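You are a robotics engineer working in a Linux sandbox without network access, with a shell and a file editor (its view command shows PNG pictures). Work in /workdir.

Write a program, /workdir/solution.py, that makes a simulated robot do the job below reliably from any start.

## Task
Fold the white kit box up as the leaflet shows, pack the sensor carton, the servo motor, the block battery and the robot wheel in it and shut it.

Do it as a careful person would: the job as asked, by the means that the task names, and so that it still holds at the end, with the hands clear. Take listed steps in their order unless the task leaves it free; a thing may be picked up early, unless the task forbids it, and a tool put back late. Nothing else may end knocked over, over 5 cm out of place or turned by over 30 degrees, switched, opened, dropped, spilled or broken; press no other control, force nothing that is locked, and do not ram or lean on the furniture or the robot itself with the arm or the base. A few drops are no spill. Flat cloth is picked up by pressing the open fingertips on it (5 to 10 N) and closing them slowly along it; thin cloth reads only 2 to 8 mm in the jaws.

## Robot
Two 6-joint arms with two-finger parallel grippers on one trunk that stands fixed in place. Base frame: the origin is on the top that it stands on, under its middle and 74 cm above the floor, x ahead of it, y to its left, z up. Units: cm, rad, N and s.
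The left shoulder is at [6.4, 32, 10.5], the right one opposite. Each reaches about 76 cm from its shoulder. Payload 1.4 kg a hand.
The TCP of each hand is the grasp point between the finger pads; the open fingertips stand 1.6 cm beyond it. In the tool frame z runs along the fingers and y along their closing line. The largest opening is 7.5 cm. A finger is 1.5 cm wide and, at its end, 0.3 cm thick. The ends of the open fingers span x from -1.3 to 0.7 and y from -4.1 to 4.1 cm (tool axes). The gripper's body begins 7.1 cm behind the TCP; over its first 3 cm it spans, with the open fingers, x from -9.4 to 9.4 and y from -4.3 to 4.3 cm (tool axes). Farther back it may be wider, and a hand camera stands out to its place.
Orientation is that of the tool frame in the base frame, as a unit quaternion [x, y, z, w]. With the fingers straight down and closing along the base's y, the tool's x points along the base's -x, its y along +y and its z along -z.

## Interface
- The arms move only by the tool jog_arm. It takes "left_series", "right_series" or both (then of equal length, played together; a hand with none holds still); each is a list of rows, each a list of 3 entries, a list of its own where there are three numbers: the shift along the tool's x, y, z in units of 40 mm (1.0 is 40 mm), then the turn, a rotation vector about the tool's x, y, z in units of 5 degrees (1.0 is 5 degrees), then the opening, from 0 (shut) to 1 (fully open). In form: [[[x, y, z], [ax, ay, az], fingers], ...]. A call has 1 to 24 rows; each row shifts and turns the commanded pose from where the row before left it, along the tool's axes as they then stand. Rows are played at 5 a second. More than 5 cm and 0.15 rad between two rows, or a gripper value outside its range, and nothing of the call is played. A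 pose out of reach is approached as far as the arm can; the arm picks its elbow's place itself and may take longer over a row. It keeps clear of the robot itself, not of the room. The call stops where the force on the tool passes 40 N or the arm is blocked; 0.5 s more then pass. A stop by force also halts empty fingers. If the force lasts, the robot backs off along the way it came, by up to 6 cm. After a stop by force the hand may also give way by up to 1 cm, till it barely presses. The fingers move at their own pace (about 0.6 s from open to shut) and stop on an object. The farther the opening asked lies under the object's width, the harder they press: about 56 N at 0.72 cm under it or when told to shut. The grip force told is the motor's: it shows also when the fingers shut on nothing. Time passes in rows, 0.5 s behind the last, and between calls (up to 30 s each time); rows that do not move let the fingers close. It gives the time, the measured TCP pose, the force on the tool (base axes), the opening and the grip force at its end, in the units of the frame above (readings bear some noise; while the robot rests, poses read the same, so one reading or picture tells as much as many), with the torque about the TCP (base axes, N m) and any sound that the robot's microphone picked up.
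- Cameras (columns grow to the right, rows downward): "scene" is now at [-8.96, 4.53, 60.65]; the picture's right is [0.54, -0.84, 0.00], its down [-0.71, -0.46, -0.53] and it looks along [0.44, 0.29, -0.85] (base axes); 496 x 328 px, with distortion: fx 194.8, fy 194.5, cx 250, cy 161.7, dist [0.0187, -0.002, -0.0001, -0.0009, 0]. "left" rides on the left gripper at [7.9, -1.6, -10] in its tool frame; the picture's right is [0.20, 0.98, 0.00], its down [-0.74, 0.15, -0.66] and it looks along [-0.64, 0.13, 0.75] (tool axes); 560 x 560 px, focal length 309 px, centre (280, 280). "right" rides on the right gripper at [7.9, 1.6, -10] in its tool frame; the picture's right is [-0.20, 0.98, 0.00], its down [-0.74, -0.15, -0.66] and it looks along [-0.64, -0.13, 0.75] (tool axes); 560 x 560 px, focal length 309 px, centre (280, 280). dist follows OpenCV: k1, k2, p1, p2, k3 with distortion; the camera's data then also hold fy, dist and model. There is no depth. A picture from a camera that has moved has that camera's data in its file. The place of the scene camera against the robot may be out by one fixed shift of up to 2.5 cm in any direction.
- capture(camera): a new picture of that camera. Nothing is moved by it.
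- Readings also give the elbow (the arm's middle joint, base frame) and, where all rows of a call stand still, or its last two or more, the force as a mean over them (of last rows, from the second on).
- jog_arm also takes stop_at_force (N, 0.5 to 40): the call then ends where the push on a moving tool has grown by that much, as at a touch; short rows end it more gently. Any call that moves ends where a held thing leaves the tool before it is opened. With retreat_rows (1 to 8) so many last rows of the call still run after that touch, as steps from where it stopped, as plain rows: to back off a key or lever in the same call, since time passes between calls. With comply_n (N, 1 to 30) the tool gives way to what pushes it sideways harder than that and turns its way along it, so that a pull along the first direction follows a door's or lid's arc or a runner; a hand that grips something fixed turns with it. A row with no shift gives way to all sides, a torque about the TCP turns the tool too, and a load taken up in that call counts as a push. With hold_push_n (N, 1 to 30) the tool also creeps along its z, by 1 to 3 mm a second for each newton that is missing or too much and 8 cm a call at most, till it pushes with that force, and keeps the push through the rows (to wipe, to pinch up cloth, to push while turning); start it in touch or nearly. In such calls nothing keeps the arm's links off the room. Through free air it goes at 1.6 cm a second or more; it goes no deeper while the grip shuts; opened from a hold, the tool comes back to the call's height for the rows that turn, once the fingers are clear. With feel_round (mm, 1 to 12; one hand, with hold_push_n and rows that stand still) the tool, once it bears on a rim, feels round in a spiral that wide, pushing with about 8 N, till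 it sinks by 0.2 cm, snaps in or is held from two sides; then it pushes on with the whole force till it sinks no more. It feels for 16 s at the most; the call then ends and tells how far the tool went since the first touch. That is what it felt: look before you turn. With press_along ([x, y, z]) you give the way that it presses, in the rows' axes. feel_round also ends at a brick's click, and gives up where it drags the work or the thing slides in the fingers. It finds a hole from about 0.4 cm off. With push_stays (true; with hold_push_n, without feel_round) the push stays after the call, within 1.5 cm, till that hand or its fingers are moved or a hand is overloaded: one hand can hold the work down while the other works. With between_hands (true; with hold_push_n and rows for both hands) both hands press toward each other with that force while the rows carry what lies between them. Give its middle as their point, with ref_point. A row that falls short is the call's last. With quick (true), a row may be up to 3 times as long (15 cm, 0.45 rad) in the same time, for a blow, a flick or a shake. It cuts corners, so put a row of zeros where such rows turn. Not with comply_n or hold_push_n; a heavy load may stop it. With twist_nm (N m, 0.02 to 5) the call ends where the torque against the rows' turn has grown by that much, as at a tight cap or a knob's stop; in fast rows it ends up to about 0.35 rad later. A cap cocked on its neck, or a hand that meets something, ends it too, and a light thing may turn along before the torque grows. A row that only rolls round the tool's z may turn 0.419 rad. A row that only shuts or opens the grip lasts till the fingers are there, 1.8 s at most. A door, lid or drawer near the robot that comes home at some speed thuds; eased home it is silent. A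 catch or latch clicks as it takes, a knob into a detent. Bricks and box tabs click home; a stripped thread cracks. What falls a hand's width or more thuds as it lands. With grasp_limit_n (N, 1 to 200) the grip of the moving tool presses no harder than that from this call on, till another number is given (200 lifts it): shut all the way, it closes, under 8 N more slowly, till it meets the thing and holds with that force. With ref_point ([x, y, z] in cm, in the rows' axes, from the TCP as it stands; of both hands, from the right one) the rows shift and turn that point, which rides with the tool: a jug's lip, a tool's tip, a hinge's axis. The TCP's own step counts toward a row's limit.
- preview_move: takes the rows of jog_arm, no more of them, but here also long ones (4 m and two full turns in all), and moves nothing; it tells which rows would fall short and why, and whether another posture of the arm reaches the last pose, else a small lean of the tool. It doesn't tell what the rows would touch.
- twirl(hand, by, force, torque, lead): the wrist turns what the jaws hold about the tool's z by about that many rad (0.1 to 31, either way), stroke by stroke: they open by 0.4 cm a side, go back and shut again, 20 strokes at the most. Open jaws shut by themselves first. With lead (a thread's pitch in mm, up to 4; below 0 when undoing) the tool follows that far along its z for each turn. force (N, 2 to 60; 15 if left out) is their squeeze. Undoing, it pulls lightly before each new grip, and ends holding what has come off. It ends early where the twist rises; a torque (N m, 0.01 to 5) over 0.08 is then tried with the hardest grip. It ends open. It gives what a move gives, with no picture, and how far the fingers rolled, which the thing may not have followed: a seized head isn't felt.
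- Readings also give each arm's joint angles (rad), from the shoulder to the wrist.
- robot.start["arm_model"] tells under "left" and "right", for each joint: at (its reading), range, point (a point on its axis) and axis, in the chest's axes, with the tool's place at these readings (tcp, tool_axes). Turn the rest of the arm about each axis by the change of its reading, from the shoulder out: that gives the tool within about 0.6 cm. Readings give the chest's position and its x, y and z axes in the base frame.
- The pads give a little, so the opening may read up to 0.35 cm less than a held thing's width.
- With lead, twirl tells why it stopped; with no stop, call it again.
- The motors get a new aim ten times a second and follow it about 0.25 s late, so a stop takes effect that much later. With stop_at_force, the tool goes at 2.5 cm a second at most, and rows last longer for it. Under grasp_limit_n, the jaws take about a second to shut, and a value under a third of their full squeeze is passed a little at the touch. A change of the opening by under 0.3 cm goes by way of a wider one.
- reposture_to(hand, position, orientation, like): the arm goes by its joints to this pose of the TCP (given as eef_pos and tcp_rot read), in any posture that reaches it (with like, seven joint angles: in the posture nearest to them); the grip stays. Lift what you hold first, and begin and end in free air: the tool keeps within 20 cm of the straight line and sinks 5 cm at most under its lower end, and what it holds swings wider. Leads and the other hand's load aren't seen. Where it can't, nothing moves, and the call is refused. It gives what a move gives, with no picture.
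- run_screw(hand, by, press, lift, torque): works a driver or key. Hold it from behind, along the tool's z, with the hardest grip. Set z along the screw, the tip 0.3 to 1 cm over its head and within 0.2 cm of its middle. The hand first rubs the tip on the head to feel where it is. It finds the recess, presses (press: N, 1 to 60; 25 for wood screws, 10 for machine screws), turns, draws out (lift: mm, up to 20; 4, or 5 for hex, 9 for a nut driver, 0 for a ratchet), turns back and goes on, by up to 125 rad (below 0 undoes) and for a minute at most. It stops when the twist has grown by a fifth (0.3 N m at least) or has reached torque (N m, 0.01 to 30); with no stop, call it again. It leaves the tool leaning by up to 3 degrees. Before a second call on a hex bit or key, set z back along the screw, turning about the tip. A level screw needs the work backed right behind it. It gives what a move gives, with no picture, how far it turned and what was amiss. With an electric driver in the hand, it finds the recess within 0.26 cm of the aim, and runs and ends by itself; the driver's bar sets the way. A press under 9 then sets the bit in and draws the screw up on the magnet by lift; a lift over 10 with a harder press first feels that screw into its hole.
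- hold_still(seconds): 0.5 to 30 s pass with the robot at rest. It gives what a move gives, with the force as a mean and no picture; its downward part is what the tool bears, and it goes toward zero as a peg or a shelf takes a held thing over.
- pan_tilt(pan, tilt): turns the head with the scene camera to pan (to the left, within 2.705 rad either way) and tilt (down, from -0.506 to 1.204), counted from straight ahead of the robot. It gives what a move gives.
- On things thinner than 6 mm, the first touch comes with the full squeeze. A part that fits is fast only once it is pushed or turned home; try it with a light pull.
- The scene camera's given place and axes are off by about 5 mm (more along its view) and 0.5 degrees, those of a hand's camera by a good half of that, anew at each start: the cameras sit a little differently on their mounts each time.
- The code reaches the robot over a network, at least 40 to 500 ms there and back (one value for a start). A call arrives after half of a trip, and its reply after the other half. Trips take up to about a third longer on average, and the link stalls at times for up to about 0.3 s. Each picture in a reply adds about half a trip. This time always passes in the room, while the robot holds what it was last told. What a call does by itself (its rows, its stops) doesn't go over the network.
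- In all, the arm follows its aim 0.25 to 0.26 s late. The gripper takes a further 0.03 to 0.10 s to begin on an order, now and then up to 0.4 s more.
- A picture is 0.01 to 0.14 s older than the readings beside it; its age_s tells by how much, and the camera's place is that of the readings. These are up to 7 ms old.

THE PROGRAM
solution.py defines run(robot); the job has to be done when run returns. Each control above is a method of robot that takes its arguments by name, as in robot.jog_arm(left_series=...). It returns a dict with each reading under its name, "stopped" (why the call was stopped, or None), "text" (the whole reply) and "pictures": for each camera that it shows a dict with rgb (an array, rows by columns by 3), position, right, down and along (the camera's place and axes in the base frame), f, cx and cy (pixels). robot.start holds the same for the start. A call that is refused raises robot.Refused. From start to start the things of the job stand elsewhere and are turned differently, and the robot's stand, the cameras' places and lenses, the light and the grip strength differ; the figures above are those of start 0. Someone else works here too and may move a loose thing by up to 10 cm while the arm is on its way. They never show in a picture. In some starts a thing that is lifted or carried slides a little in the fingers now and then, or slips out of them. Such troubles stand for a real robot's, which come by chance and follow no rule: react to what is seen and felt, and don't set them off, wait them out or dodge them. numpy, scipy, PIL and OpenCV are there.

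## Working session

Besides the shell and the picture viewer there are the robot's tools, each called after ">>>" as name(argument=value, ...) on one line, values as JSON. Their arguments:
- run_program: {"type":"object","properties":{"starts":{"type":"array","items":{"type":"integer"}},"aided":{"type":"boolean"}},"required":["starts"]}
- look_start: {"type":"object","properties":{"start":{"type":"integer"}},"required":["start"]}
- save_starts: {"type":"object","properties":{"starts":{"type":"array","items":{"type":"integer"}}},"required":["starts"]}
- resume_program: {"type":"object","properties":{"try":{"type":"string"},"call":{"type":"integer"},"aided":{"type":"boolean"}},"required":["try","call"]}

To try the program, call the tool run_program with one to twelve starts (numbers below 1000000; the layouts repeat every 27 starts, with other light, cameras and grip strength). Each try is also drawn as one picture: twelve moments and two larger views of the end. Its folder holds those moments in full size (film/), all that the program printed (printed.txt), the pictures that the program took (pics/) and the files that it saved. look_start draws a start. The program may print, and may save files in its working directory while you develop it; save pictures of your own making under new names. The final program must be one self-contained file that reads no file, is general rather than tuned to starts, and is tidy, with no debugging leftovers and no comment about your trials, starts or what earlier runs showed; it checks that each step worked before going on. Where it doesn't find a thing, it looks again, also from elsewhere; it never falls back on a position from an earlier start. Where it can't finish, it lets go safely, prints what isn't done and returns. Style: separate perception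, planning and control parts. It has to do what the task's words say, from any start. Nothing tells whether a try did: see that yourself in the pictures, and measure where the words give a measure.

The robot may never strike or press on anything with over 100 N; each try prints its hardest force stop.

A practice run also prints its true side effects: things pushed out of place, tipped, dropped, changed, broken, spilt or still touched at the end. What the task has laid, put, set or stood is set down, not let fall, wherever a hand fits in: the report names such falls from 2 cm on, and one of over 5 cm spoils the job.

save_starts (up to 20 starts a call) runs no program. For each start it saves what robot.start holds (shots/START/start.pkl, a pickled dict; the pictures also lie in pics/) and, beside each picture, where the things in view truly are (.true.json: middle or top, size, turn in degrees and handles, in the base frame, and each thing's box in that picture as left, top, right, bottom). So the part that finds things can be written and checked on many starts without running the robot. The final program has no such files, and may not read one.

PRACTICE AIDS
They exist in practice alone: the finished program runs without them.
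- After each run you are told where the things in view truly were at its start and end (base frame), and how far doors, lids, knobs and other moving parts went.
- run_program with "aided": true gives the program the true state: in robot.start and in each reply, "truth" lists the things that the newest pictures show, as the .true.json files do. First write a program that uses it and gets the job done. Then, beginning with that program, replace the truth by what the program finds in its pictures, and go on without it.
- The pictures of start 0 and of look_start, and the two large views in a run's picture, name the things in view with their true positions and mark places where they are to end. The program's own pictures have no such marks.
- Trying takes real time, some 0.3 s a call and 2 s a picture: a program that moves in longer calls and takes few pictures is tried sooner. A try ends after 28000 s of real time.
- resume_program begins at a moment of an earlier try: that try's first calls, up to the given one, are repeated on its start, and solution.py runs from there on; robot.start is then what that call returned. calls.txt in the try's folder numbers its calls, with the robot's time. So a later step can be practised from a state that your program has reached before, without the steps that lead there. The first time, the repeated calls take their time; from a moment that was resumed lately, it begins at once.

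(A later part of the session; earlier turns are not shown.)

```bash
cd /workdir && sed -n 176,464p src/b_track.py
```

```text
# The hinges whose angles are sought together.
HINGE_GROUPS = [FRONT_PARTS, ('back wall', 'lid')] + [(name,) for name in WALLS + FRONT_EARS + BACK_EARS + LID_EDGES]

SPRUNG_FRONT = dict(zip(FRONT_PARTS, (50, 5, 76)))  # how the front rests once it has been rolled and has not caught
SPRUNG_LID = {'back wall': 52, 'lid': 50}
Fit = collections.namedtuple('Fit', 'x angles covariance edges weight support score')


class EdgeFit:
    """Fits the camera's pose in the box frame and some hinge angles to the card's edges in a picture."""

    SURPRISE = 9  # how much better angles that were not expected have to match

    def __init__(self, view, eye, axes, angles, hinges, covariance):
        self.view, self.eye, self.axes, self.angles, self.hinges = view, eye, axes, angles, hinges
        self.prior, self.prior_weight = covariance, np.linalg.inv(covariance)
        self.image = np.log(view.rgb[..., 2].astype(np.float32) + 25)
        self.sharp, self.brown = cv2.GaussianBlur(self.image, (0, 0), 0.8), brown_lines(view)
        self.to_brown = np.minimum(cv2.distanceTransform((self.brown < 0.5).astype(np.uint8), cv2.DIST_L2, 3), 99)
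        self.rng = np.random.default_rng(0)

    def state(self, x):
        angles = {**self.angles, **{name: self.angles.get(name, 0) + a for name, a in zip(self.hinges, x[6:])}}
        return self.eye + x[:3], from_rotvec(x[3:6]) @ self.axes, angles

    def edges(self, x):
        eye, axes, angles = self.state(x)
        edges = Edges(self.view, eye, axes, angles)
        return edges, edges.shifts(eye, self.hinges)

    def near_brown(self, pixels, reach):
        return np.exp(-0.5 * (nearest(self.to_brown, pixels) / reach) ** 2)

    def search(self, x, covariance, blur, count, keep):
        """The best few of many random guesses, judged on a blurred picture."""
        edges, shifts = self.edges(x)
        pick = self.rng.permutation(len(edges.pixels))[:160]
        soft = cv2.GaussianBlur(self.image, (0, 0), blur)
        slope = np.dstack([cv2.Sobel(soft, cv2.CV_32F, 1, 0), cv2.Sobel(soft, cv2.CV_32F, 0, 1)]) * blur / 8
        slope[self.view.hidden > 0] = 0
        slope[[0, -1]], slope[:, [0, -1]] = 0, 0
        steps = self.rng.standard_normal((count, len(x))) @ np.linalg.cholesky(covariance).T
        steps[0] = 0
        moved = (steps @ shifts[pick].reshape(-1, len(x)).T).reshape(count, -1, 2)
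        fall = -(nearest(slope, edges.pixels[pick] + moved) * edges.normals[pick]).sum(-1)
        score = np.tanh(np.where(edges.darkens[pick], fall, abs(fall) / 2) / 0.05) @ (1 - edges.cut[pick])
        score += 2 * self.near_brown(edges.cut_pixels[pick] + moved, blur) @ edges.cut[pick]
        score -= 0.3 * (((x + steps) @ self.prior_weight) * (x + steps)).sum(1)
        return x + steps[distinct(score, moved, 2 * blur, keep)]

    def refine(self, x, reaches=(8, 6, 4, 3, 2)):
        """Draws each edge to the nearest step in the picture, in ever shorter reaches."""
        for reach in reaches:
            edges, shifts = self.edges(x)
            offsets = np.arange(-reach - 1, reach + 1.01, 0.5)
            across = edges.normals[:, None] * offsets[:, None]
            values = sample(self.sharp, edges.pixels[:, None] + across)
            fall = values[:, :-2] - values[:, 2:]
            fall = np.where(edges.darkens[:, None], fall, abs(fall))
            trust = 1 - 0.8 * edges.cut[:, None] * (1 - self.near_brown(edges.cut_pixels[:, None] + across[:, 1:-1], 1.5))
            best = (trust * np.minimum(fall, 0.12 + fall / 8) * np.exp(-0.5 * (offsets[1:-1] / reach) ** 2))[:, 1:-1].argmax(1) + 1
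            rows = np.arange(len(best))
            before, peak, after = (fall[rows, best + k] for k in (-1, 0, 1))
            found = offsets[best + 1] + 0.25 * np.clip((after - before) / (2 * peak - before - after + 1e-6), -2, 2)
            strength = np.clip((peak - 0.015) / 0.03, 0, 1) * trust[rows, best]
            J = np.einsum('ni,nik->nk', edges.normals, shifts)
            step = np.zeros(len(x))
            for _ in range(5):
                weight = strength * (0.3 + 0.7 * edges.darkens) / (1 + ((found - J @ step) / (0.3 * reach)) ** 2) / max(1.5, reach / 3) ** 2
                information = J.T @ (J * weight[:, None]) + self.prior_weight
                step = np.linalg.solve(information, J.T @ (weight * found) - self.prior_weight @ x)
            x = x + step
        stepped = (abs(found - J @ step) < 1.0) & (peak > 0.03)
        matched = np.maximum(stepped * (1 - 0.3 * edges.cut), (edges.cut > 0.2) * self.near_brown(edges.cut_pixels + shifts @ step, 1.2))
        score, weight = edges.weight @ (2 * matched - 0.8) - 0.5 * x @ self.prior_weight @ x, edges.weight.sum()
        return Fit(x, self.state(x)[2], np.linalg.inv(information), edges, weight, edges.weight @ matched / (weight + 1e-9), score)

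    def rivals(self, fit, group):
        """Other angles for a group of hinges, anywhere in their range, at which their edges would lie on brown lines."""
        eye, axes, angles = self.state(fit.x)
        now = np.array([angles[name] for name in group])
        tried = np.vstack([now, self.rng.uniform(-60 if group[0] in FRONT_EARS + BACK_EARS else -3, 125 if len(group) == 1 else 100,
                                                 ((160, 1200, 5000)[len(group) - 1], len(group)))])
        placed, faces = {PANELS[group[0]].parent: placement(PANELS[group[0]].parent, angles)}, []
        for i in CARRIED[group[0]]:
            name, panel = list(PANELS.items())[i]
            (R, t), S = placed[panel.parent], turn(panel.axis, np.radians(tried[:, group.index(name)] if name in group else angles[name]))
            placed[name] = R, t = R @ S, t + np.einsum('...ij,...j->...i', R, panel.pivot - S @ panel.pivot)
            points, outward = (values[EDGE_PANEL == i][::2] @ np.swapaxes(R, 1, 2) for values in (EDGE_POINT, EDGE_OUTWARD))
            faces.append(cut_faces(self.view, eye, axes, points + t[:, None], outward))
        pixels, cut = (np.concatenate(parts, 1) for parts in zip(*faces))
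        score = (cut * (2 * self.near_brown(pixels, 2.5 + len(group) / 2) - 0.5)).sum(1)
        score[(abs(tried - now).max(1) < 5) | (score < max(2, 0.8 * score[0]))] = -np.inf
        return [dict(zip(group, tried[k])) for k in distinct(score, pixels, 8, len(group) + 1)]

    def refit(self, fit, angles):
        """The fit that comes of starting from these angles."""
        fitter, index = copy.copy(self), [6 + self.hinges.index(name) for name in angles]
        fitter.angles, fitter.prior, x = {**self.angles, **angles}, self.prior.copy(), fit.x.copy()
        fitter.prior[index, index], x[index] = 100, 0
        fitter.prior_weight = np.linalg.inv(fitter.prior)
        return fitter, fitter.refine(x, (5, 4, 3, 2))

    def solve(self, hints):
        x = np.zeros(len(self.prior))
        edges, shifts = self.edges(x)
        if len(edges.pixels) < 20:
            return None
        spread = np.sqrt(np.einsum('nik,kl,nil->n', shifts, self.prior, shifts).mean())
        starts, covariance = [x], self.prior * 1.5
        for blur, count in ((6, 8000), (3, 3000)):
            if spread > blur:
                starts = [y for start in starts for y in self.search(start, covariance, blur, count, 5 if len(starts) == 1 else 1)]
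                J = shifts.reshape(-1, len(x))
                covariance = np.linalg.inv(self.prior_weight + 3 * J.T @ J / len(J) / (2 * blur) ** 2)
        fit = max((self.refine(start) for start in starts), key=lambda fit: fit.score)
        fitter, spreads = self, dict(zip(self.hinges, np.sqrt(np.diag(self.prior))[6:]))
        for group in [group for group in HINGE_GROUPS if group[0] in self.hinges]:
            hinted = [{name: hint[name] for name in group} for hint in hints if group[0] in hint and max(spreads[name] for name in group) > 2.5]
            for angles in [hint for hint in hinted if any(abs(hint[name] - fit.angles[name]) > 6 for name in group)] + fitter.rivals(fit, group):
                other_fitter, other = fitter.refit(fit, angles)
                surprise = min(sum(((other.angles[name] - self.angles[name]) / spreads[name]) ** 2 / 2 for name in group), self.SURPRISE)
                if other.score - 1 - surprise * (1 + (min(spreads[name] for name in group) < 2)) > fit.score:
                    fitter, fit = other_fitter, other
        return fit


def distinct(score, pixels, apart, count):
    """The best few guesses whose pixels lie well apart."""
    chosen = []
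    for k in np.argsort(-score)[:200]:
        if len(chosen) < count and np.isfinite(score[k]) and all(np.linalg.norm(pixels[k] - pixels[j], axis=1).mean() > apart for j in chosen):
            chosen.append(k)
    return chosen


class Estimate:
    """A Kalman filter over the errors of both arms and the pose of the box on the table.

    Each arm has 18 errors: its joints' zeros, the seat of its hand and the seat of its base.
    """

    ARM_SPREAD = np.r_[[0.012] * 3, [0.04] * 3, [0.25] * 3, [0.02] * 3, [0.3] * 3, [0.01] * 3]
    PICTURE_SPREAD = np.r_[[0.07] * 3, [0.003] * 3]
    SLOT = {'left': slice(0, 18), 'right': slice(18, 36), 'box': slice(36, 39)}

    def __init__(self):
        self.x = np.zeros(39)
        self.covariance = np.diag(np.r_[self.ARM_SPREAD, self.ARM_SPREAD, 1, 1, 1] ** 2)
        self.camera_seat = {hand: np.zeros(3) for hand in HANDS}
        self.angles = {name: 0.0 for name in HINGES}
        self.former, self.angle_spread = dict(self.angles), dict(self.angles)

    @property
    def origin(self):
        return np.array([*self.x[36:38], 0])

    @property
    def heading(self):
        return turn(Z, self.x[38])

    def place_box(self, pose, shift, twist):
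        self.x[36:] = pose
        self.covariance[36:], self.covariance[:, 36:] = 0, 0
        self.box_may_have_moved(shift, twist)

    def box_may_have_moved(self, shift, twist):
        self.covariance[36:, 36:] += np.diag([shift, shift, twist]) ** 2

    def doubt_everything(self):
        self.box_may_have_moved(1.8, 0.1)
        self.angle_spread = {name: spread and max(spread, 5) for name, spread in self.angle_spread.items()}

    def expect(self, name, angle, spread):
        self.former[name], self.angles[name], self.angle_spread[name] = self.angles[name], angle, spread

    @staticmethod
    def sensitivity(hand, q, at):
        points, _, _, R = arm_chain(hand, q)
        seat = np.block([[R, -skew(at - points[-1]) @ R], [0 * R, R]])
        base = np.block([[np.eye(3), -skew(at - shoulder(hand) * [1, 1, 0])], [0 * R, np.eye(3)]])
        return np.hstack([jacobian(hand, q, at), seat, base])

    def true_pose(self, hand, q):
        """Where the TCP truly is when the joints read q."""
        x = self.x[self.SLOT[hand]]
        points, _, _, R = arm_chain(hand, q + x[:6])
        wrist, R, lean = points[-1] + R @ x[6:9], R @ from_rotvec(x[9:12]), from_rotvec(x[15:])
        foot = shoulder(hand) * [1, 1, 0]
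        return foot + x[12:15] + lean @ (wrist + R @ (WRIST_TO_TCP - self.camera_seat[hand]) - foot), lean @ R

    def joints_for(self, hand, p, R):
        """The joint readings at which the TCP truly has this pose."""
        x = self.x[self.SLOT[hand]]
        foot, lean = shoulder(hand) * [1, 1, 0], from_rotvec(x[15:])
        wrist = foot + (p - R @ (WRIST_TO_TCP - self.camera_seat[hand]) - foot - x[12:15]) @ lean
        R = lean.T @ R @ from_rotvec(x[9:12]).T
        return inverse(hand, wrist + R @ (WRIST_TO_TCP - x[6:9]), R)[0] - x[:6]

    def correct(self, view, hand, q):
        """Moves the camera of a hand's picture to where it truly is."""
        (p, R), (true_p, true_R) = forward(hand, q), self.true_pose(hand, q)
        view.position = true_p + true_R @ ((view.position - p) @ R + self.camera_seat[hand])
        view.axes = true_R @ R.T @ view.axes

    def observation(self, hand, q, position):
        """How the state moves a hand camera against the box, in the box's axes."""
        H = np.zeros((6, 39))
        H[:, self.SLOT[hand]] = self.sensitivity(hand, q, position)
        H[:2, 36:38], H[:3, 38], H[5, 38] = -np.eye(2), np.cross(position - self.origin, Z), -1
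        return np.kron(np.eye(2), self.heading.T) @ H

    def prior(self, view, hand, q):
        """The hinges that may have turned, and how unsure they and the camera's pose against the box are."""
        H = self.observation(hand, q, view.position)
        hinges = [name for group in HINGE_GROUPS if any(self.angle_spread[name] for name in group) for name in group]
        prior = np.diag(np.r_[self.PICTURE_SPREAD, [max(self.angle_spread[name], 0.5) for name in hinges]] ** 2)
        prior[:6, :6] += H @ self.covariance @ H.T
        return H, hinges, prior

    def doubt_after(self, view, hand, q, wanted):
        """How unsure the wanted hinges would be after this view, and how many points of edges it would show."""
        _, hinges, prior = self.prior(view, hand, q)
        eye = (view.position - self.origin) @ self.heading
        edges = Edges(view, eye, self.heading.T @ view.axes, self.angles)
        J = np.einsum('ni,nik->nk', edges.normals, edges.shifts(eye, hinges)) * np.maximum(0.3 * edges.cut, np.where(edges.darkens, 0.12, 0.05))[:, None]
        spread = np.sqrt(np.diag(np.linalg.inv(J.T @ J + np.linalg.inv(prior))))[6:]
        return sum(spread[hinges.index(name)] for name in wanted if name in hinges), edges.weight.sum()

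    def fit_box(self, view, hand, q, least_support):
        """Fits the box in a corrected picture and takes in what that tells: True if it matches, None if too little of it is in view."""
        H, hinges, prior = self.prior(view, hand, q)
        fit = self.last_fit = EdgeFit(view, (view.position - self.origin) @ self.heading, self.heading.T @ view.axes, self.angles, hinges, prior).solve([self.former, SPRUNG_FRONT, SPRUNG_LID])
        if fit is None or fit.weight < 25:
            return None
        if fit.support < least_support or fit.x[:6] @ np.linalg.solve(prior[:6, :6], fit.x[:6]) > 60:
            return False
        gain = self.covariance @ H.T @ np.linalg.inv(prior[:6, :6])
        self.x = self.x + gain @ fit.x[:6]
        self.covariance = self.covariance - gain @ (prior[:6, :6] - fit.covariance[:6, :6]) @ gain.T
        self.angles = fit.angles
        for name, variance in zip(hinges, np.diag(fit.covariance)[6:]):
            self.angle_spread[name] = max(np.sqrt(variance), 0.7)
        return True


def hide_robot(view, arms):
    """Hides the mast, the feet and these balls of the arms."""
    for balls in [MAST, (np.array([shoulder(hand) * [1, 1, 0.4] for hand in HANDS]), [5.5] * 2), *arms]:
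        view.hide_balls(*balls)


def hide_own_hand(view, p, R, opening):
    for finger in (1, -1):
        for a, b in zip(FINGER_SECTIONS, FINGER_SECTIONS[1:]):
            corners = [(x, finger * (opening / 2 + y), z) for z, back, thick in (a, b) for x in (FINGER_FRONT, back) for y in (0, thick)]
            view.hide(p + np.array(corners) @ R.T)
    view.hide(p + np.array(list(itertools.product((-9.4, 0.9), (-5.2, 5.2), (-6.3, -12)))) @ R.T)


# The ends of the open fingers as their outlines show them to the hand's camera, in the tool frame.
OUTLINED_TIPS = np.array([[0.56, -3.96, 1.55], [0.56, 3.96, 1.55]])


def fingertip_pixel(grey, near):
    """The end of the dark finger that points up the picture near this pixel, or None."""
    left, top = (near - [26, 26]).astype(int)
    window = cv2.resize(grey[top:top + 60, left:left + 52], None, fx=4, fy=4, interpolation=cv2.INTER_LINEAR)
    dark, bright = np.percentile(window, 6), np.median(window[:100])
    labels = cv2.connectedComponents((window < (dark + bright) / 2).astype(np.uint8))[1]
    rows, columns = np.nonzero(labels == np.bincount(labels[-1], minlength=2)[1:].argmax() + 1)
    if bright - dark < 35 or len(rows) < 1500 or not 20 < rows.min() < 190:
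        return None
    end = np.sort(rows)[20]
    return np.array([left + (columns[(rows > end + 6) & (rows < end + 24)].mean() + 0.5) / 4, top + (end + 0.5) / 4]) - 0.5


def camera_seat_error(grey, view, p, R):
    """How far the hand's camera sits from its stated place, in the tool's axes, judged by the open fingers."""
    tips = p + OUTLINED_TIPS @ R.T
    stated = view.project(tips)
    seen = [fingertip_pixel(grey, pixel) for pixel in stated]
    if any(pixel is None for pixel in seen):
        return None
    motions = [np.broadcast_to(-a, tips.shape) for a in R.T] + [np.cross(tips - view.position, view.axes[:, 2])]
    J = np.column_stack([(view.project(tips + 1e-3 * m) - stated).ravel() / 1e-3 for m in motions])
    weights = np.diag(1 / np.array([0.3, 0.3, 0.3, 0.006]) ** 2)
    return np.linalg.solve(J.T @ J / 0.25 + weights, J.T @ (np.array(seen) - stated).ravel() / 0.25)[:3]
```

```bash
cd /workdir && cat > /tmp/e.py <<'E'
import sys; sys.path.insert(0,'/workdir/tools')
from ed import sub, cut
J='/workdir/src/e_job.py'
sub(J,"self.lag(hand, folding[-1])[0] + farther > -1.1","-1.1 < self.lag(hand, folding[-1])[0] + farther < 2.5")
sub(J,"""        if not tucked:
            return self.end(""","""        if not tucked:
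            self.expect(task.outcome)
            return self.end(""")
E
python3 /tmp/e.py; (V=1 N=24 python3 /tmp/t15.py "Tucking.TUCKED=103" "Tucking.SQUEEZE=8;Tucking.TUCKED=104" "FlapTuck.LEAN=-4" "FlapTuck.HEIGHTS=5.8,5.9,5.6" > /tmp/t15.txt 2>&1 &) ; sed -n '/^class FrontRoll/,/^class LidLift/p' src/c_shapes.py; tools/o.sh 054 147 | sed -n '/== EdgeLift inner/,/== FrontRoll/p' | cut -c1-135 | head -40
```

```text
class FrontRoll(Task):
    """Rolls front wall, wall top and inner wall up over the ears, and squeezes them into a double wall.

    Once the front wall stands, one finger pushes the inner wall over and down while the other comes to back the front wall.
    An inner wall that has been bent before is too limp to raise the front wall by; then the backing finger raises that.
    """

    hold_on, hold_force, least_worth, crosswise = ('bottom',), -22 * Z, -0.7, True
    undone, holder_moves = {'front wall': (55, 15), 'wall top': (30, 15), 'inner wall': (65, 15)}, True
    # The leading fingertip's u and z, the share of the lean that is left, the opening, and the push along u and z.
    OVER_AND_DOWN = ((5.6, 7.5, 1, 4.4, -4, -1.5), (4.8, 7.0, 1, 4.2, -3.5, -4), (4.2, 6.3, 1, 3.7, -2.7, -5.5), (3.8, 5.3, 1, 3.5, -2, -7),
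                     (3.7, 4.2, 0.9, 3.8, -1.5, -8), (4.0, 3.1, 0.5, 3.2, -0.5, -7), (4.7, 2.2, 0.1, 2.2, 0, -3))

    @staticmethod
    def due(angles, name, tries):
        return angles['front wall'] < 75 or angles['wall top'] + angles['inner wall'] < 150

    def __init__(self, angles, name):
        super().__init__(angles, name)
        self.outcome = {'front wall': (90, 2), 'wall top': (82, 3), 'inner wall': (97, 3), **dict.fromkeys(WALLS + FRONT_EARS, (89, 2))}
        self.still, self.limp = {**angles, **dict.fromkeys(FRONT_PARTS, 0)}, angles['wall top'] + angles['inner wall'] > 57
        self.states, self.near = [self.raised(wall) for wall in np.linspace(angles['front wall'], 90, 5)], np.array([-4, 0, 0])
        self.options = [(abs(v) / 3 + (across / 35) ** 2 + cost, (blades, v, out, across)) for blades in (1, -1) for v in (-2, 0, 2)
                        for out, cost in (((40, 0), (33, 0.3)) if self.limp else ((28, 0), (20, 0.2))) for across in (-30, -15, 0, 15, 30)]

    def sequel(self, hand, option):
        return self.follow_up(FrontLatch, hand, *option[:2])

    def raised(self, wall):
        give = min((wall - self.angles['front wall']) / 2, 8 * (not self.limp))
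        return {**self.angles, 'front wall': wall, **{name: self.angles[name] + give for name in FRONT_PARTS[1:]}}

    def legs(self, blades, v, out, across):
        def axes(share):
            return hanging(blades * Y, share * out * X + across * Y)

        def at(wall, **how):
            if self.limp:
                rim = np.interp(self.angles['wall top'] + self.angles['inner wall'], (65, 100), (11.9, 10.9))
                return push_on('front wall', self.raised(wall), (rim, v), -X, 0.85, axes(1), opening=FULL_OPENING, finger=-finger, **how)
            return push_on('inner wall', self.raised(wall), (16.4, v), -X, np.interp(wall, (10, 50), (1.3, 2)), axes(1),
                           opening=np.interp(wall, (20, 60), (0, 4.4)), finger=finger, **how)

        finger, start, end = -int(np.sign(axes(1)[0, 1])), self.angles['front wall'], 90 if self.limp else 84
        forces = ((start, 90), (1, 7)) if self.limp else (start + np.array([0, 8, 70]), (1.5, 4, 3))
        up = [at(wall, force=np.interp(wall, *forces)) for wall in np.linspace(start, end, int(abs(end - start) / 5) + 2)]
        over = [Stop((u, v, z), axes(share), opening, fingertip(finger, opening), (along - 2.5 * self.limp, 0, down))
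                for u, z, share, opening, along, down in self.OVER_AND_DOWN[3 * self.limp:] if u < max(up[-1].place[0], 4.75)]
        if self.limp:
            across_top = [up[-1].but(opening=opening, point=up[-1].point + finger * (FULL_OPENING - opening) / 2 * Y) for opening in np.linspace(7, 3.8, 9)]
        else:
            across_top, over = through(up[-1:] + over[:-4], 0.6), over[-4:]
        ready = at(start, gap=2.2)
        return [[from_above(ready, 7 + 2 * self.limp), ready], [at(start, gap=1.1), at(start)], up, across_top,
                through(across_top[-1:] + over, 0.4), [FrontLatch.pinch(blades, v, across)] * 3]


class FrontLatch(Task):
    """One hand keeps the double wall together while the other presses its top down, till the tabs catch."""

    hold_on, hold_force, hold_clears, holder_moves = ('wall top',), -28 * (Z + 0.2 * X), WALLS + BACK_EARS, True

    def __init__(self, angles, hand, blades, v, across=0):
        super().__init__({**angles, **dict.fromkeys(FRONT_PARTS, 90)}, 'wall top')
        self.still, self.near, self.hands = {}, HALF_LENGTH * X, (hand,)
        self.options = [(abs(lean - across) / 80, (blades, v, lean)) for lean in (-40, -30, -15, 0, 15, 30, 40)]

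    @staticmethod
    def pinch(blades, v, across):
        return Stop([HALF_LENGTH - 0.36, v, 2.2], hanging(blades * Y, across * Y), 0.0)

    def legs(self, *option):
        return [[self.pinch(*option)]]


class LidLift(Task):
== EdgeLift inner wall t271 
ready t283 [1.0 r -1 5 -1.6] 
lifted t294 [11.9 -1.9 1.2] F[-7 -1 -17.] w4.97 [9.8 -1.8 -0.1] [14.1 -2 2.5] g0 IW=7 box [22.5, -11.7] 69.0
left t298 [15.2 2.4 10.7] F[0 -0 -1.] box [22.2, -11.7] 69.0
== EdgeLift inner wall t298 
ready t304 [1.1 r -1 0 -1.6] 
lifted t315 [12.4 -1.6 1 ] F[-7 0 -18.] w4.90 [10.2 -1.6 -0.2] [14.5 -1.6 2.2] g0 IW=10 box [22.3, -11.7] 69.0
left t320 [10.5 1.3 10.7] F[-1 -0 2.] box [21.9, -11.5] 68.0
== EdgeLift inner wall t320 
ready t328 [0.8 r -1 0 -1.6] 
lifted t338 [12.4 -1.7 1 ] F[-6 0 -17.] w5.16 [10.1 -1.7 -0.1] [14.7 -1.7 2.1] g8 WT=10 IW=39 box [21.9, -11.5] 68.0
left t342 [5.3 -5.9 11.3] F[-1 0 1.] WT=1 IW=14 box [21.7, -11.5] 68.0
== EarFold ('front ear', 1) t342 
ready t358 [2.0 l -15 [-10 15.]] hold [-9 0.] lean 30 
bent t363 [2.2 7.1 0.5] F[-0 2 1.] S+=72 fe+=172
left t370 [0.7 11.3 12.1] F[-0 1 2.] fe+=90
== EarFold ('front ear', -1) t370 
ready t390 [1.9 r 0 [-10 15.]] hold [-9 4.] lean 30 box [21.7, -11.4] 68.0
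bent t394 [2.2 -7.4 1.1] F[-1 -1 -3.] fe-=172 S-=72
left t400 [4.1 -9.4 12 ] F[-0 -0 2.] fe-=90
== move ('back ear', 1) t400 
goal [24 -4 180.01] 4.2 2 t400 
ready t418 [1.1 r S+ -1 -15] 
slid t437 [-1.1 3.9 15.3] F[0 0 2.] S+=80 box [24.7, -4.4] -91.0 t0 est [24 -4 180.3]
== EarFold ('back ear', 1) t437 
ready t454 [2.4 r 0 [5 0.]] hold [9 -4.] lean 30 
bent t459 [-1.9 7.6 1 ] F[-0 1 -0.] S+=74 be+=172
left t466 [-5 6.5 15.5] F[0 -0 -0.] be+=89
== EarFold ('back ear', -1) t466 
ready t485 [2.2 l -15 [5 15.]] hold [9 0.] lean 15 box [24.7, -4.5] -91.0
bent t490 [-2.1 -7.3 0.9] F[-1 -2 1.] S-=66 be-=172
left t496 [-4.1 -9.4 12.2] F[0 -0 1.] be-=90
== Square ('side', 1) t496 
ready t511 [1.5 r S+ -1 0] box [24.7, -4.4] -91.0
left t522 [2.4 -2 11 ] F[-0 0 0.] S+=80
== Square ('side', -1) t522 
ready t527 [0.6 r S- -1 0] 
left t539 [-8.5 -7.1 9.4] F[-0 1 3.] S-=81
== move front wall t539 
goal [28 -20 70.01] 0.7 54 t539 
```

```bash
cd /workdir && cat > /tmp/q.py <<'E'
exec(open('/workdir/tools/lib.py').read())
log,S=load('054_start147'); show(log,S,range(308,317)); print(); show(log,S,range(345,364)); print(log[348][2]['text'][:700])
E
python3 /tmp/q.py | cut -c1-330
```

```text
308 jog t604.7  l n2 tip[5.06 0.14 4.06] F[ 2.  2. 11.] w3.81 g2  
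309 jog t605.8  l n2 tip[5.06 0.1  3.99] F[ 3.  3. 11.] w3.82 g3  
310 jog t607.0  l n2 tip[5.01 0.24 3.89] F[ 3.  5. 12.] w3.83 g2  
311 jog t608.1  l n2 tip[5.13 0.17 3.81] F[ 4.  5. 12.] w3.83 g3  
312 jog t609.8  l n2 tip[4.99 0.3  3.84] F[ 3.  5. 13.] w3.68 g5  
313 jog t611.1  l n2 tip[5.01 0.3  3.64] F[ 4.  5. 14.] w3.63 g9  
314 jog t612.6  l n2 tip[5.6  0.08 0.88] F[0. 1. 1.] w3.75 g1 r n0 tip[-3.37 -0.05  0.65] F[ 1. -0.  1.] w0.02 g41  stopped in row 2 (left hand): the force on the tool passed its limit at 40 N (the readings are from after the stop); the commanded pose is now the measured one
315 rep t614.1  l n0 tip[5.77 0.24 0.83] F[-1.  0. -0.] w3.26 g4 r n0 tip[-3.72 -0.1   0.36] F[ 1. -0.  1.] w0.02 g41  
316 rep t615.1  l n0 tip[5.69 0.21 0.87] F[-3. -4.  1.] w3.24 g2 r n0 tip[-3.42 -0.07  0.65] F[-0. -1.  1.] w0.02 g40  

345 jog t679.2  l n3 tip[5.06 0.13 4.5 ] F[3. 1. 6.] w3.65 g1  
346 jog t680.4  l n2 tip[5.04 0.15 4.23] F[ 7. -1.  8.] w3.80 g12  
347 jog t682.1  l n2 tip[5.04 0.17 4.07] F[ 6. -1.  9.] w3.78 g18  
348 jog t684.2  l n2 tip[4.67 0.42 4.69] F[ 1.  1. -0.] w3.67 g0 r n0 tip[-3.36  0.37  0.85] F[ 0. -1.  0.] w0.00 g40  stopped in row 2 (left hand): the held thing left the tool; the commanded pose is now the measured one
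349 jog t685.4  l n2 tip[4.82 0.33 3.97] F[2. 3. 7.] w3.75 g2 r n2 tip[-4.34 -0.07 -0.04] F[ 2. -0. 25.] w0.00 g40  
350 jog t687.1  l n2 tip[4.84 0.31 3.59] F[1. 3. 7.] w3.81 g3  
351 jog t688.8  l n2 tip[ 5.4  -0.28  1.77] F[-2.  2.  2.] w3.63 g2  
352 jog t690.2  l n3 tip[ 4.59 -0.69  1.85] F[3. 0. 2.] w2.56 g1  
353 jog t691.9  l n2 tip[ 4.78 -0.59  1.52] F[ 2. -2. -1.] w2.77 g0  
354 jog t693.3  l n1 tip[ 4.62 -0.65  1.72] F[-2.  0.  2.] w2.11 g6  
355 jog t695.3  l n6 tip[ 5.47 -0.44  1.61] F[-4. -1. -2.] w0.83 g55  
356 jog t697.8  r n9 tip[-4.5  -0.62  5.33] F[-1.  1. -2.] w0.00 g41  
357 jog t702.0  r n17 tip[-21.21  -8.52  19.5 ] F[ 1.  1. -3.] w0.00 g40  
358 rep t703.0  l n0 tip[ 6.28 -0.46  1.63] F[ 0. -1. -1.] w0.82 g55 r n0 tip[-21.3   -8.07  19.82] F[ 1.  2. -2.] w0.00 g40  
359 jog t706.4  l n9 tip[ 6.22 -0.5   3.97] F[ 1. -1.  7.] w2.02 g2  
360 jog t708.0  l n3 tip[ 6.23 -0.42  4.08] F[ 2. -2. 10.] w0.85 g35  
361 jog t713.7  r n24 tip[ 8.88  7.24 13.22] F[ 1. -1.  1.] w0.00 g40  
362 jog t715.0  r n3 tip[5.51 8.9  8.63] F[ 0. -1.  2.] w0.00 g40  
363 jog t716.8  r n5 tip[3.91 6.75 6.24] F[ 1. 13.  8.] w0.00 g40  
time: 684.2
left_eef_pos: [14.36, -14.37, 7.48]
left_tcp_rot: [-0.21, 0.904, -0.365, 0.075]
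left_ft_force: [-1.1, 0.4, -0.2]
left_wrist_torque: [-0.08, -0.06, 0.03]
left_gripper_width: 3.67
left_gripper_force: 0.5
left_joint angles: [1.34, 0.134, 0.0, 2.164, 0.089, 1.71, 1.742]
left_elbow: [7.13, 24.63, 36.67]
right_eef_pos: [20.66, -21.82, 2.31]
right_tcp_rot: [0.779, 0.561, -0.107, -0.26]
right_ft_force: [0.3, 0.6, 0.4]
right_wrist_torque: [0.08, 0.08, 0.0]
right_gripper_width: 0.0
right_gripper_force: 40.1
right_joint angles: [-0.031, 0.068, 0.0, 2.361, 1.22, 1.297, 1.791]
right_elbow: [9.77, -30.02, 36.94]
left joints allow a turn about the tool's z of: [3.84, -0.175]
chest position: [-0
```

```bash
cd /workdir && tools/o.sh 054 157 | sed -n '/== FrontRoll/,$p' | cut -c1-135 | head -24; ls runs/054_start147/film runs/054_start147 | head -40
```

```text
== FrontRoll front wall t607 
 ! right hand out of reach row 6 (row 6: the arm would meet the robot's body; short by 0.6 cm and 0.017 rad)
BLOCKED the arm does not reach there t618 box [21.7, -14.1] 100.0
== move front wall t624 box [21.7, -14.1] 100.0
goal None 0.0 59 t624 
== move front wall t624 
goal [20 -14 10.] 0.4 59 t624 
ready t651 [1.5 l S+ 1 0] 
slid t658 [4.3 3.7 13.6] F[0 0 1.] S+=82 box [21.5, -13.9] 99.0 t0 est [20.1 -14 9.5]
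== FrontRoll front wall t658 
 ! right hand out of reach row 6 (row 6: the arm would meet the robot's body; short by 0.3 cm and 0.017 rad)
BLOCKED the arm does not reach there t671 box [21.5, -13.9] 99.0
== move front wall t677 box [21.5, -13.9] 99.0
goal [20 -14 10.] 0.4 58 t677 
ready t698 [1.2 r S+ 1 0] 
slid t703 [-2 4.2 13.6] F[0 -0 -1.] box [21.5, -13.8] 100.0 t0 est [20.1 -13.8 9.8]
== FrontRoll front wall t703 
 ! right hand out of reach row 6 (row 6: the arm would meet the robot's body; short by 0.3 cm and 0.017 rad)
BLOCKED the arm does not reach there t715 box [21.5, -13.8] 100.0
== move front wall t721 box [21.5, -13.8] 100.0
goal [20 -14 10.] 0.4 59 t721 
ready t742 [1.3 r S+ 1 0] 
slid t748 [0.4 5.3 11.7] F[0 -1 5.] box [21.4, -13.7] 100.0 t0 est [19.9 -13.8 9.1]
== FrontRoll front wall t748 
runs/054_start147:
calls.txt
film
film.png
log0.pkl
log1.pkl
out.txt
pics
printed.txt
solution.py
states.pkl

runs/054_start147/film:
00_0s.png
01_22s.png
02_80s.png
03_179s.png
04_279s.png
05_425s.png
06_570s.png
07_695s.png
08_828s.png
09_1132s.png
10_1380s.png
11_1647s.png
```

```bash
cd /workdir && sed -n '/^def hanging/,$p' src/c_plan.py | sed -n 1,175p; sed -n 1,112p src/c_shapes.py
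```

```text
# ------------------------------------------------------------------------------------------------------
# The hands' paths for each fold, in the box frame. A path is a list of legs, each a list of stops: the
# first leg leads from a hover to just short of the card, the last one away from it.
# ------------------------------------------------------------------------------------------------------

CREASE = 1.7  # N cm that each cm of a crease resists with, once it is bent by ELASTIC degrees
ELASTIC = 14


def hanging(blades, lean=(0, 0, 0)):
    """Tool axes with the fingers down and their blades toward `blades`; the wrist then leans by `lean` degrees."""
    return from_rotvec(np.radians(skew(Z) @ lean)) @ frame(-Z, skew(Z) @ blades)


def leans(along, across, out):
    """Leans of the wrist along the direction `out` and across it."""
    return [a * out + b * np.cross(Z, out) for a in along for b in across]


def flank(axes, direction, opening, finger):
    """The line along a finger, or along both shut fingers, that leads in this direction.

    Gives its end at the tip, in the tool frame, and its slope toward the tip, in the box frame.
    """
    points = []
    for z, back, thick in FINGER_SECTIONS[:2]:
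        half = np.array([(FINGER_FRONT - back) / 2, thick / (1 + abs(finger)), 0])
        rim = half * (direction @ axes)
        middle = np.array([FINGER_FRONT - half[0], finger * (opening + thick) / 2, z])
        points.append(middle + half * rim / np.hypot(np.linalg.norm(rim), 0.1 * half[0]))
    slope = points[0] - points[1]
    return points[0], axes @ slope / slope[2]


def push_on(name, angles, rim, inward, bite, axes, force=0.0, gap=0.0, opening=0.0, finger=0):
    """A finger on the outside of a panel, `bite` past the place `rim` on its edge (as the blank lies flat)."""
    R, t = placement(name, angles)
    outside = -R[:, 2]
    point, slope = flank(axes, -outside, opening, finger)
    off_face = max(slope @ outside, 0)
    away = unit(outside - slope * off_face / (slope @ slope))
    depth = slope if off_face > 0 else R @ inward + R @ np.cross(inward, Z) * (slope @ R @ np.cross(inward, Z))
    place = R @ [*rim, 0] + t + bite * depth + gap * away
    place[2] = max(place[2], np.clip(0.36 * (R @ [*rim, 0] + t)[2], 0.25, 0.6))
    return Stop(place, axes, opening, point, -force * away)


def tip_on(name, angles, spot, axes, force=0.0, gap=0.0, opening=0.0, finger=0):
    """A fingertip on the outside of a panel, at this spot (as the blank lies flat)."""
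    R, t = placement(name, angles)
    return Stop(R @ [*spot, -gap] + t, axes, opening, flank(axes, R[:, 2], opening, finger)[0], force * R[:, 2])


def pinch_on(name, angles, spot, axes, opening=0.0):
    """The fingertips on both faces of a panel, at this spot (as the blank lies flat)."""
    R, t = placement(name, angles)
    return Stop(R @ [*spot, CARD / 2] + t, axes, opening)


def from_above(stop, height):
    return stop.but(place=stop.place * [1, 1, 0] + max(height, stop.place[2] + 1.5) * Z, force=np.zeros(3))


CORNERS = ('corner', 1), ('corner', -1)
HOLD_SPOTS = {'bottom': ((-4, 0, 2, 4), (-5, 0, 5)), 'front wall': ((9,), (-4, 0, 4)), 'back wall': ((-9,), (-4, 0, 4)),
              'lid': ((-13.5, -17.5, -21), (-4.5, 0, 4.5))}


@functools.cache
def hold_options(name):
    """Where a hand can press the box down by this panel: places, tool axes, points of the tool, and costs.

    The fingertips press on a flat panel or on a corner of the latched front, the sloping backs of the fingers on the loose wall top.
    """
    if name in CORNERS:
        spots, point = [(HALF_LENGTH - 0.3, name[1] * v, WALL + CARD) for v in (5.8, 6.8)], fingertip(0, 0)
        axes = [hanging(level(yaw), lean) for lean in [a * X + b * name[1] * Y for a in (0, 12, 24) for b in (8, 16, 25, 35, 43)] for yaw in range(0, 360, 30)]
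        costs = [0.4 * abs(a[0, 1]) + abs(a[0, 2]) for a in axes]
    elif name == 'wall top':
        spots, point = [(HALF_LENGTH - 0.55, v, WALL + 0.5) for v in (-6.2, -5, -3.5, 3.5, 5, 6.2)], np.array([-1.2, 0, 0.95])
        ways = [(level(yaw + half), sway) for half in (0, 180) for yaw in (-60, -45, -25, 0, 25, 45, 60) for sway in (-25, 0, 25)]
        axes = [turn(way, np.radians(sway)) @ hanging(way, (45 if way[0] < 0 else 39) * way) for way, sway in ways]
        costs = [abs(sway) / 60 + 1 - abs(way[0]) for way, sway in ways]
    else:
        spots, point = list(itertools.product(*HOLD_SPOTS[name], [CARD])), fingertip(0, 0)
        tilts = [0 * X] + [size * level(way) for size in (15, 30, 42) for way in range(0, 360, 30)]
        axes = [hanging(level(yaw), lean) for lean in tilts for yaw in range(0, 360, 45)]
        costs = [0.8 * (1 + a[2, 2]) for a in axes]
    return np.repeat(spots, len(axes), 0), np.tile(axes, (len(spots), 1, 1)), np.tile(point, (len(spots) * len(axes), 1)), np.tile(costs, len(spots))


def hovers(places):
    """The shifts from places where the box is held down to the stops before them, the farthest first."""
    outward = np.sign(places[..., 1:2]) * Y
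    if places[..., 2].max() < 1:
        return [0 * outward + 5.7 * Z, 0 * outward + 0.7 * Z]
    return [4 * outward + 3.2 * Z, 0 * outward + 3.2 * Z, 0 * outward + Z]


def way_into(hold):
    """The stops from a hover to a hold."""
    light = hold.but(force=np.zeros(3))
    return [light.shifted(by) for by in hovers(hold.place)] + [light, hold]


class Task:
    """One piece of work on the box: the options for the working hand, each with a cost, and the path of each.

    `outcome` has the angles that hinges are expected to be left at, with their spreads, and `undone` those that
    they spring to if the work fails. With `holder_moves`, the other hand comes or goes while this one is at its last stop.
```

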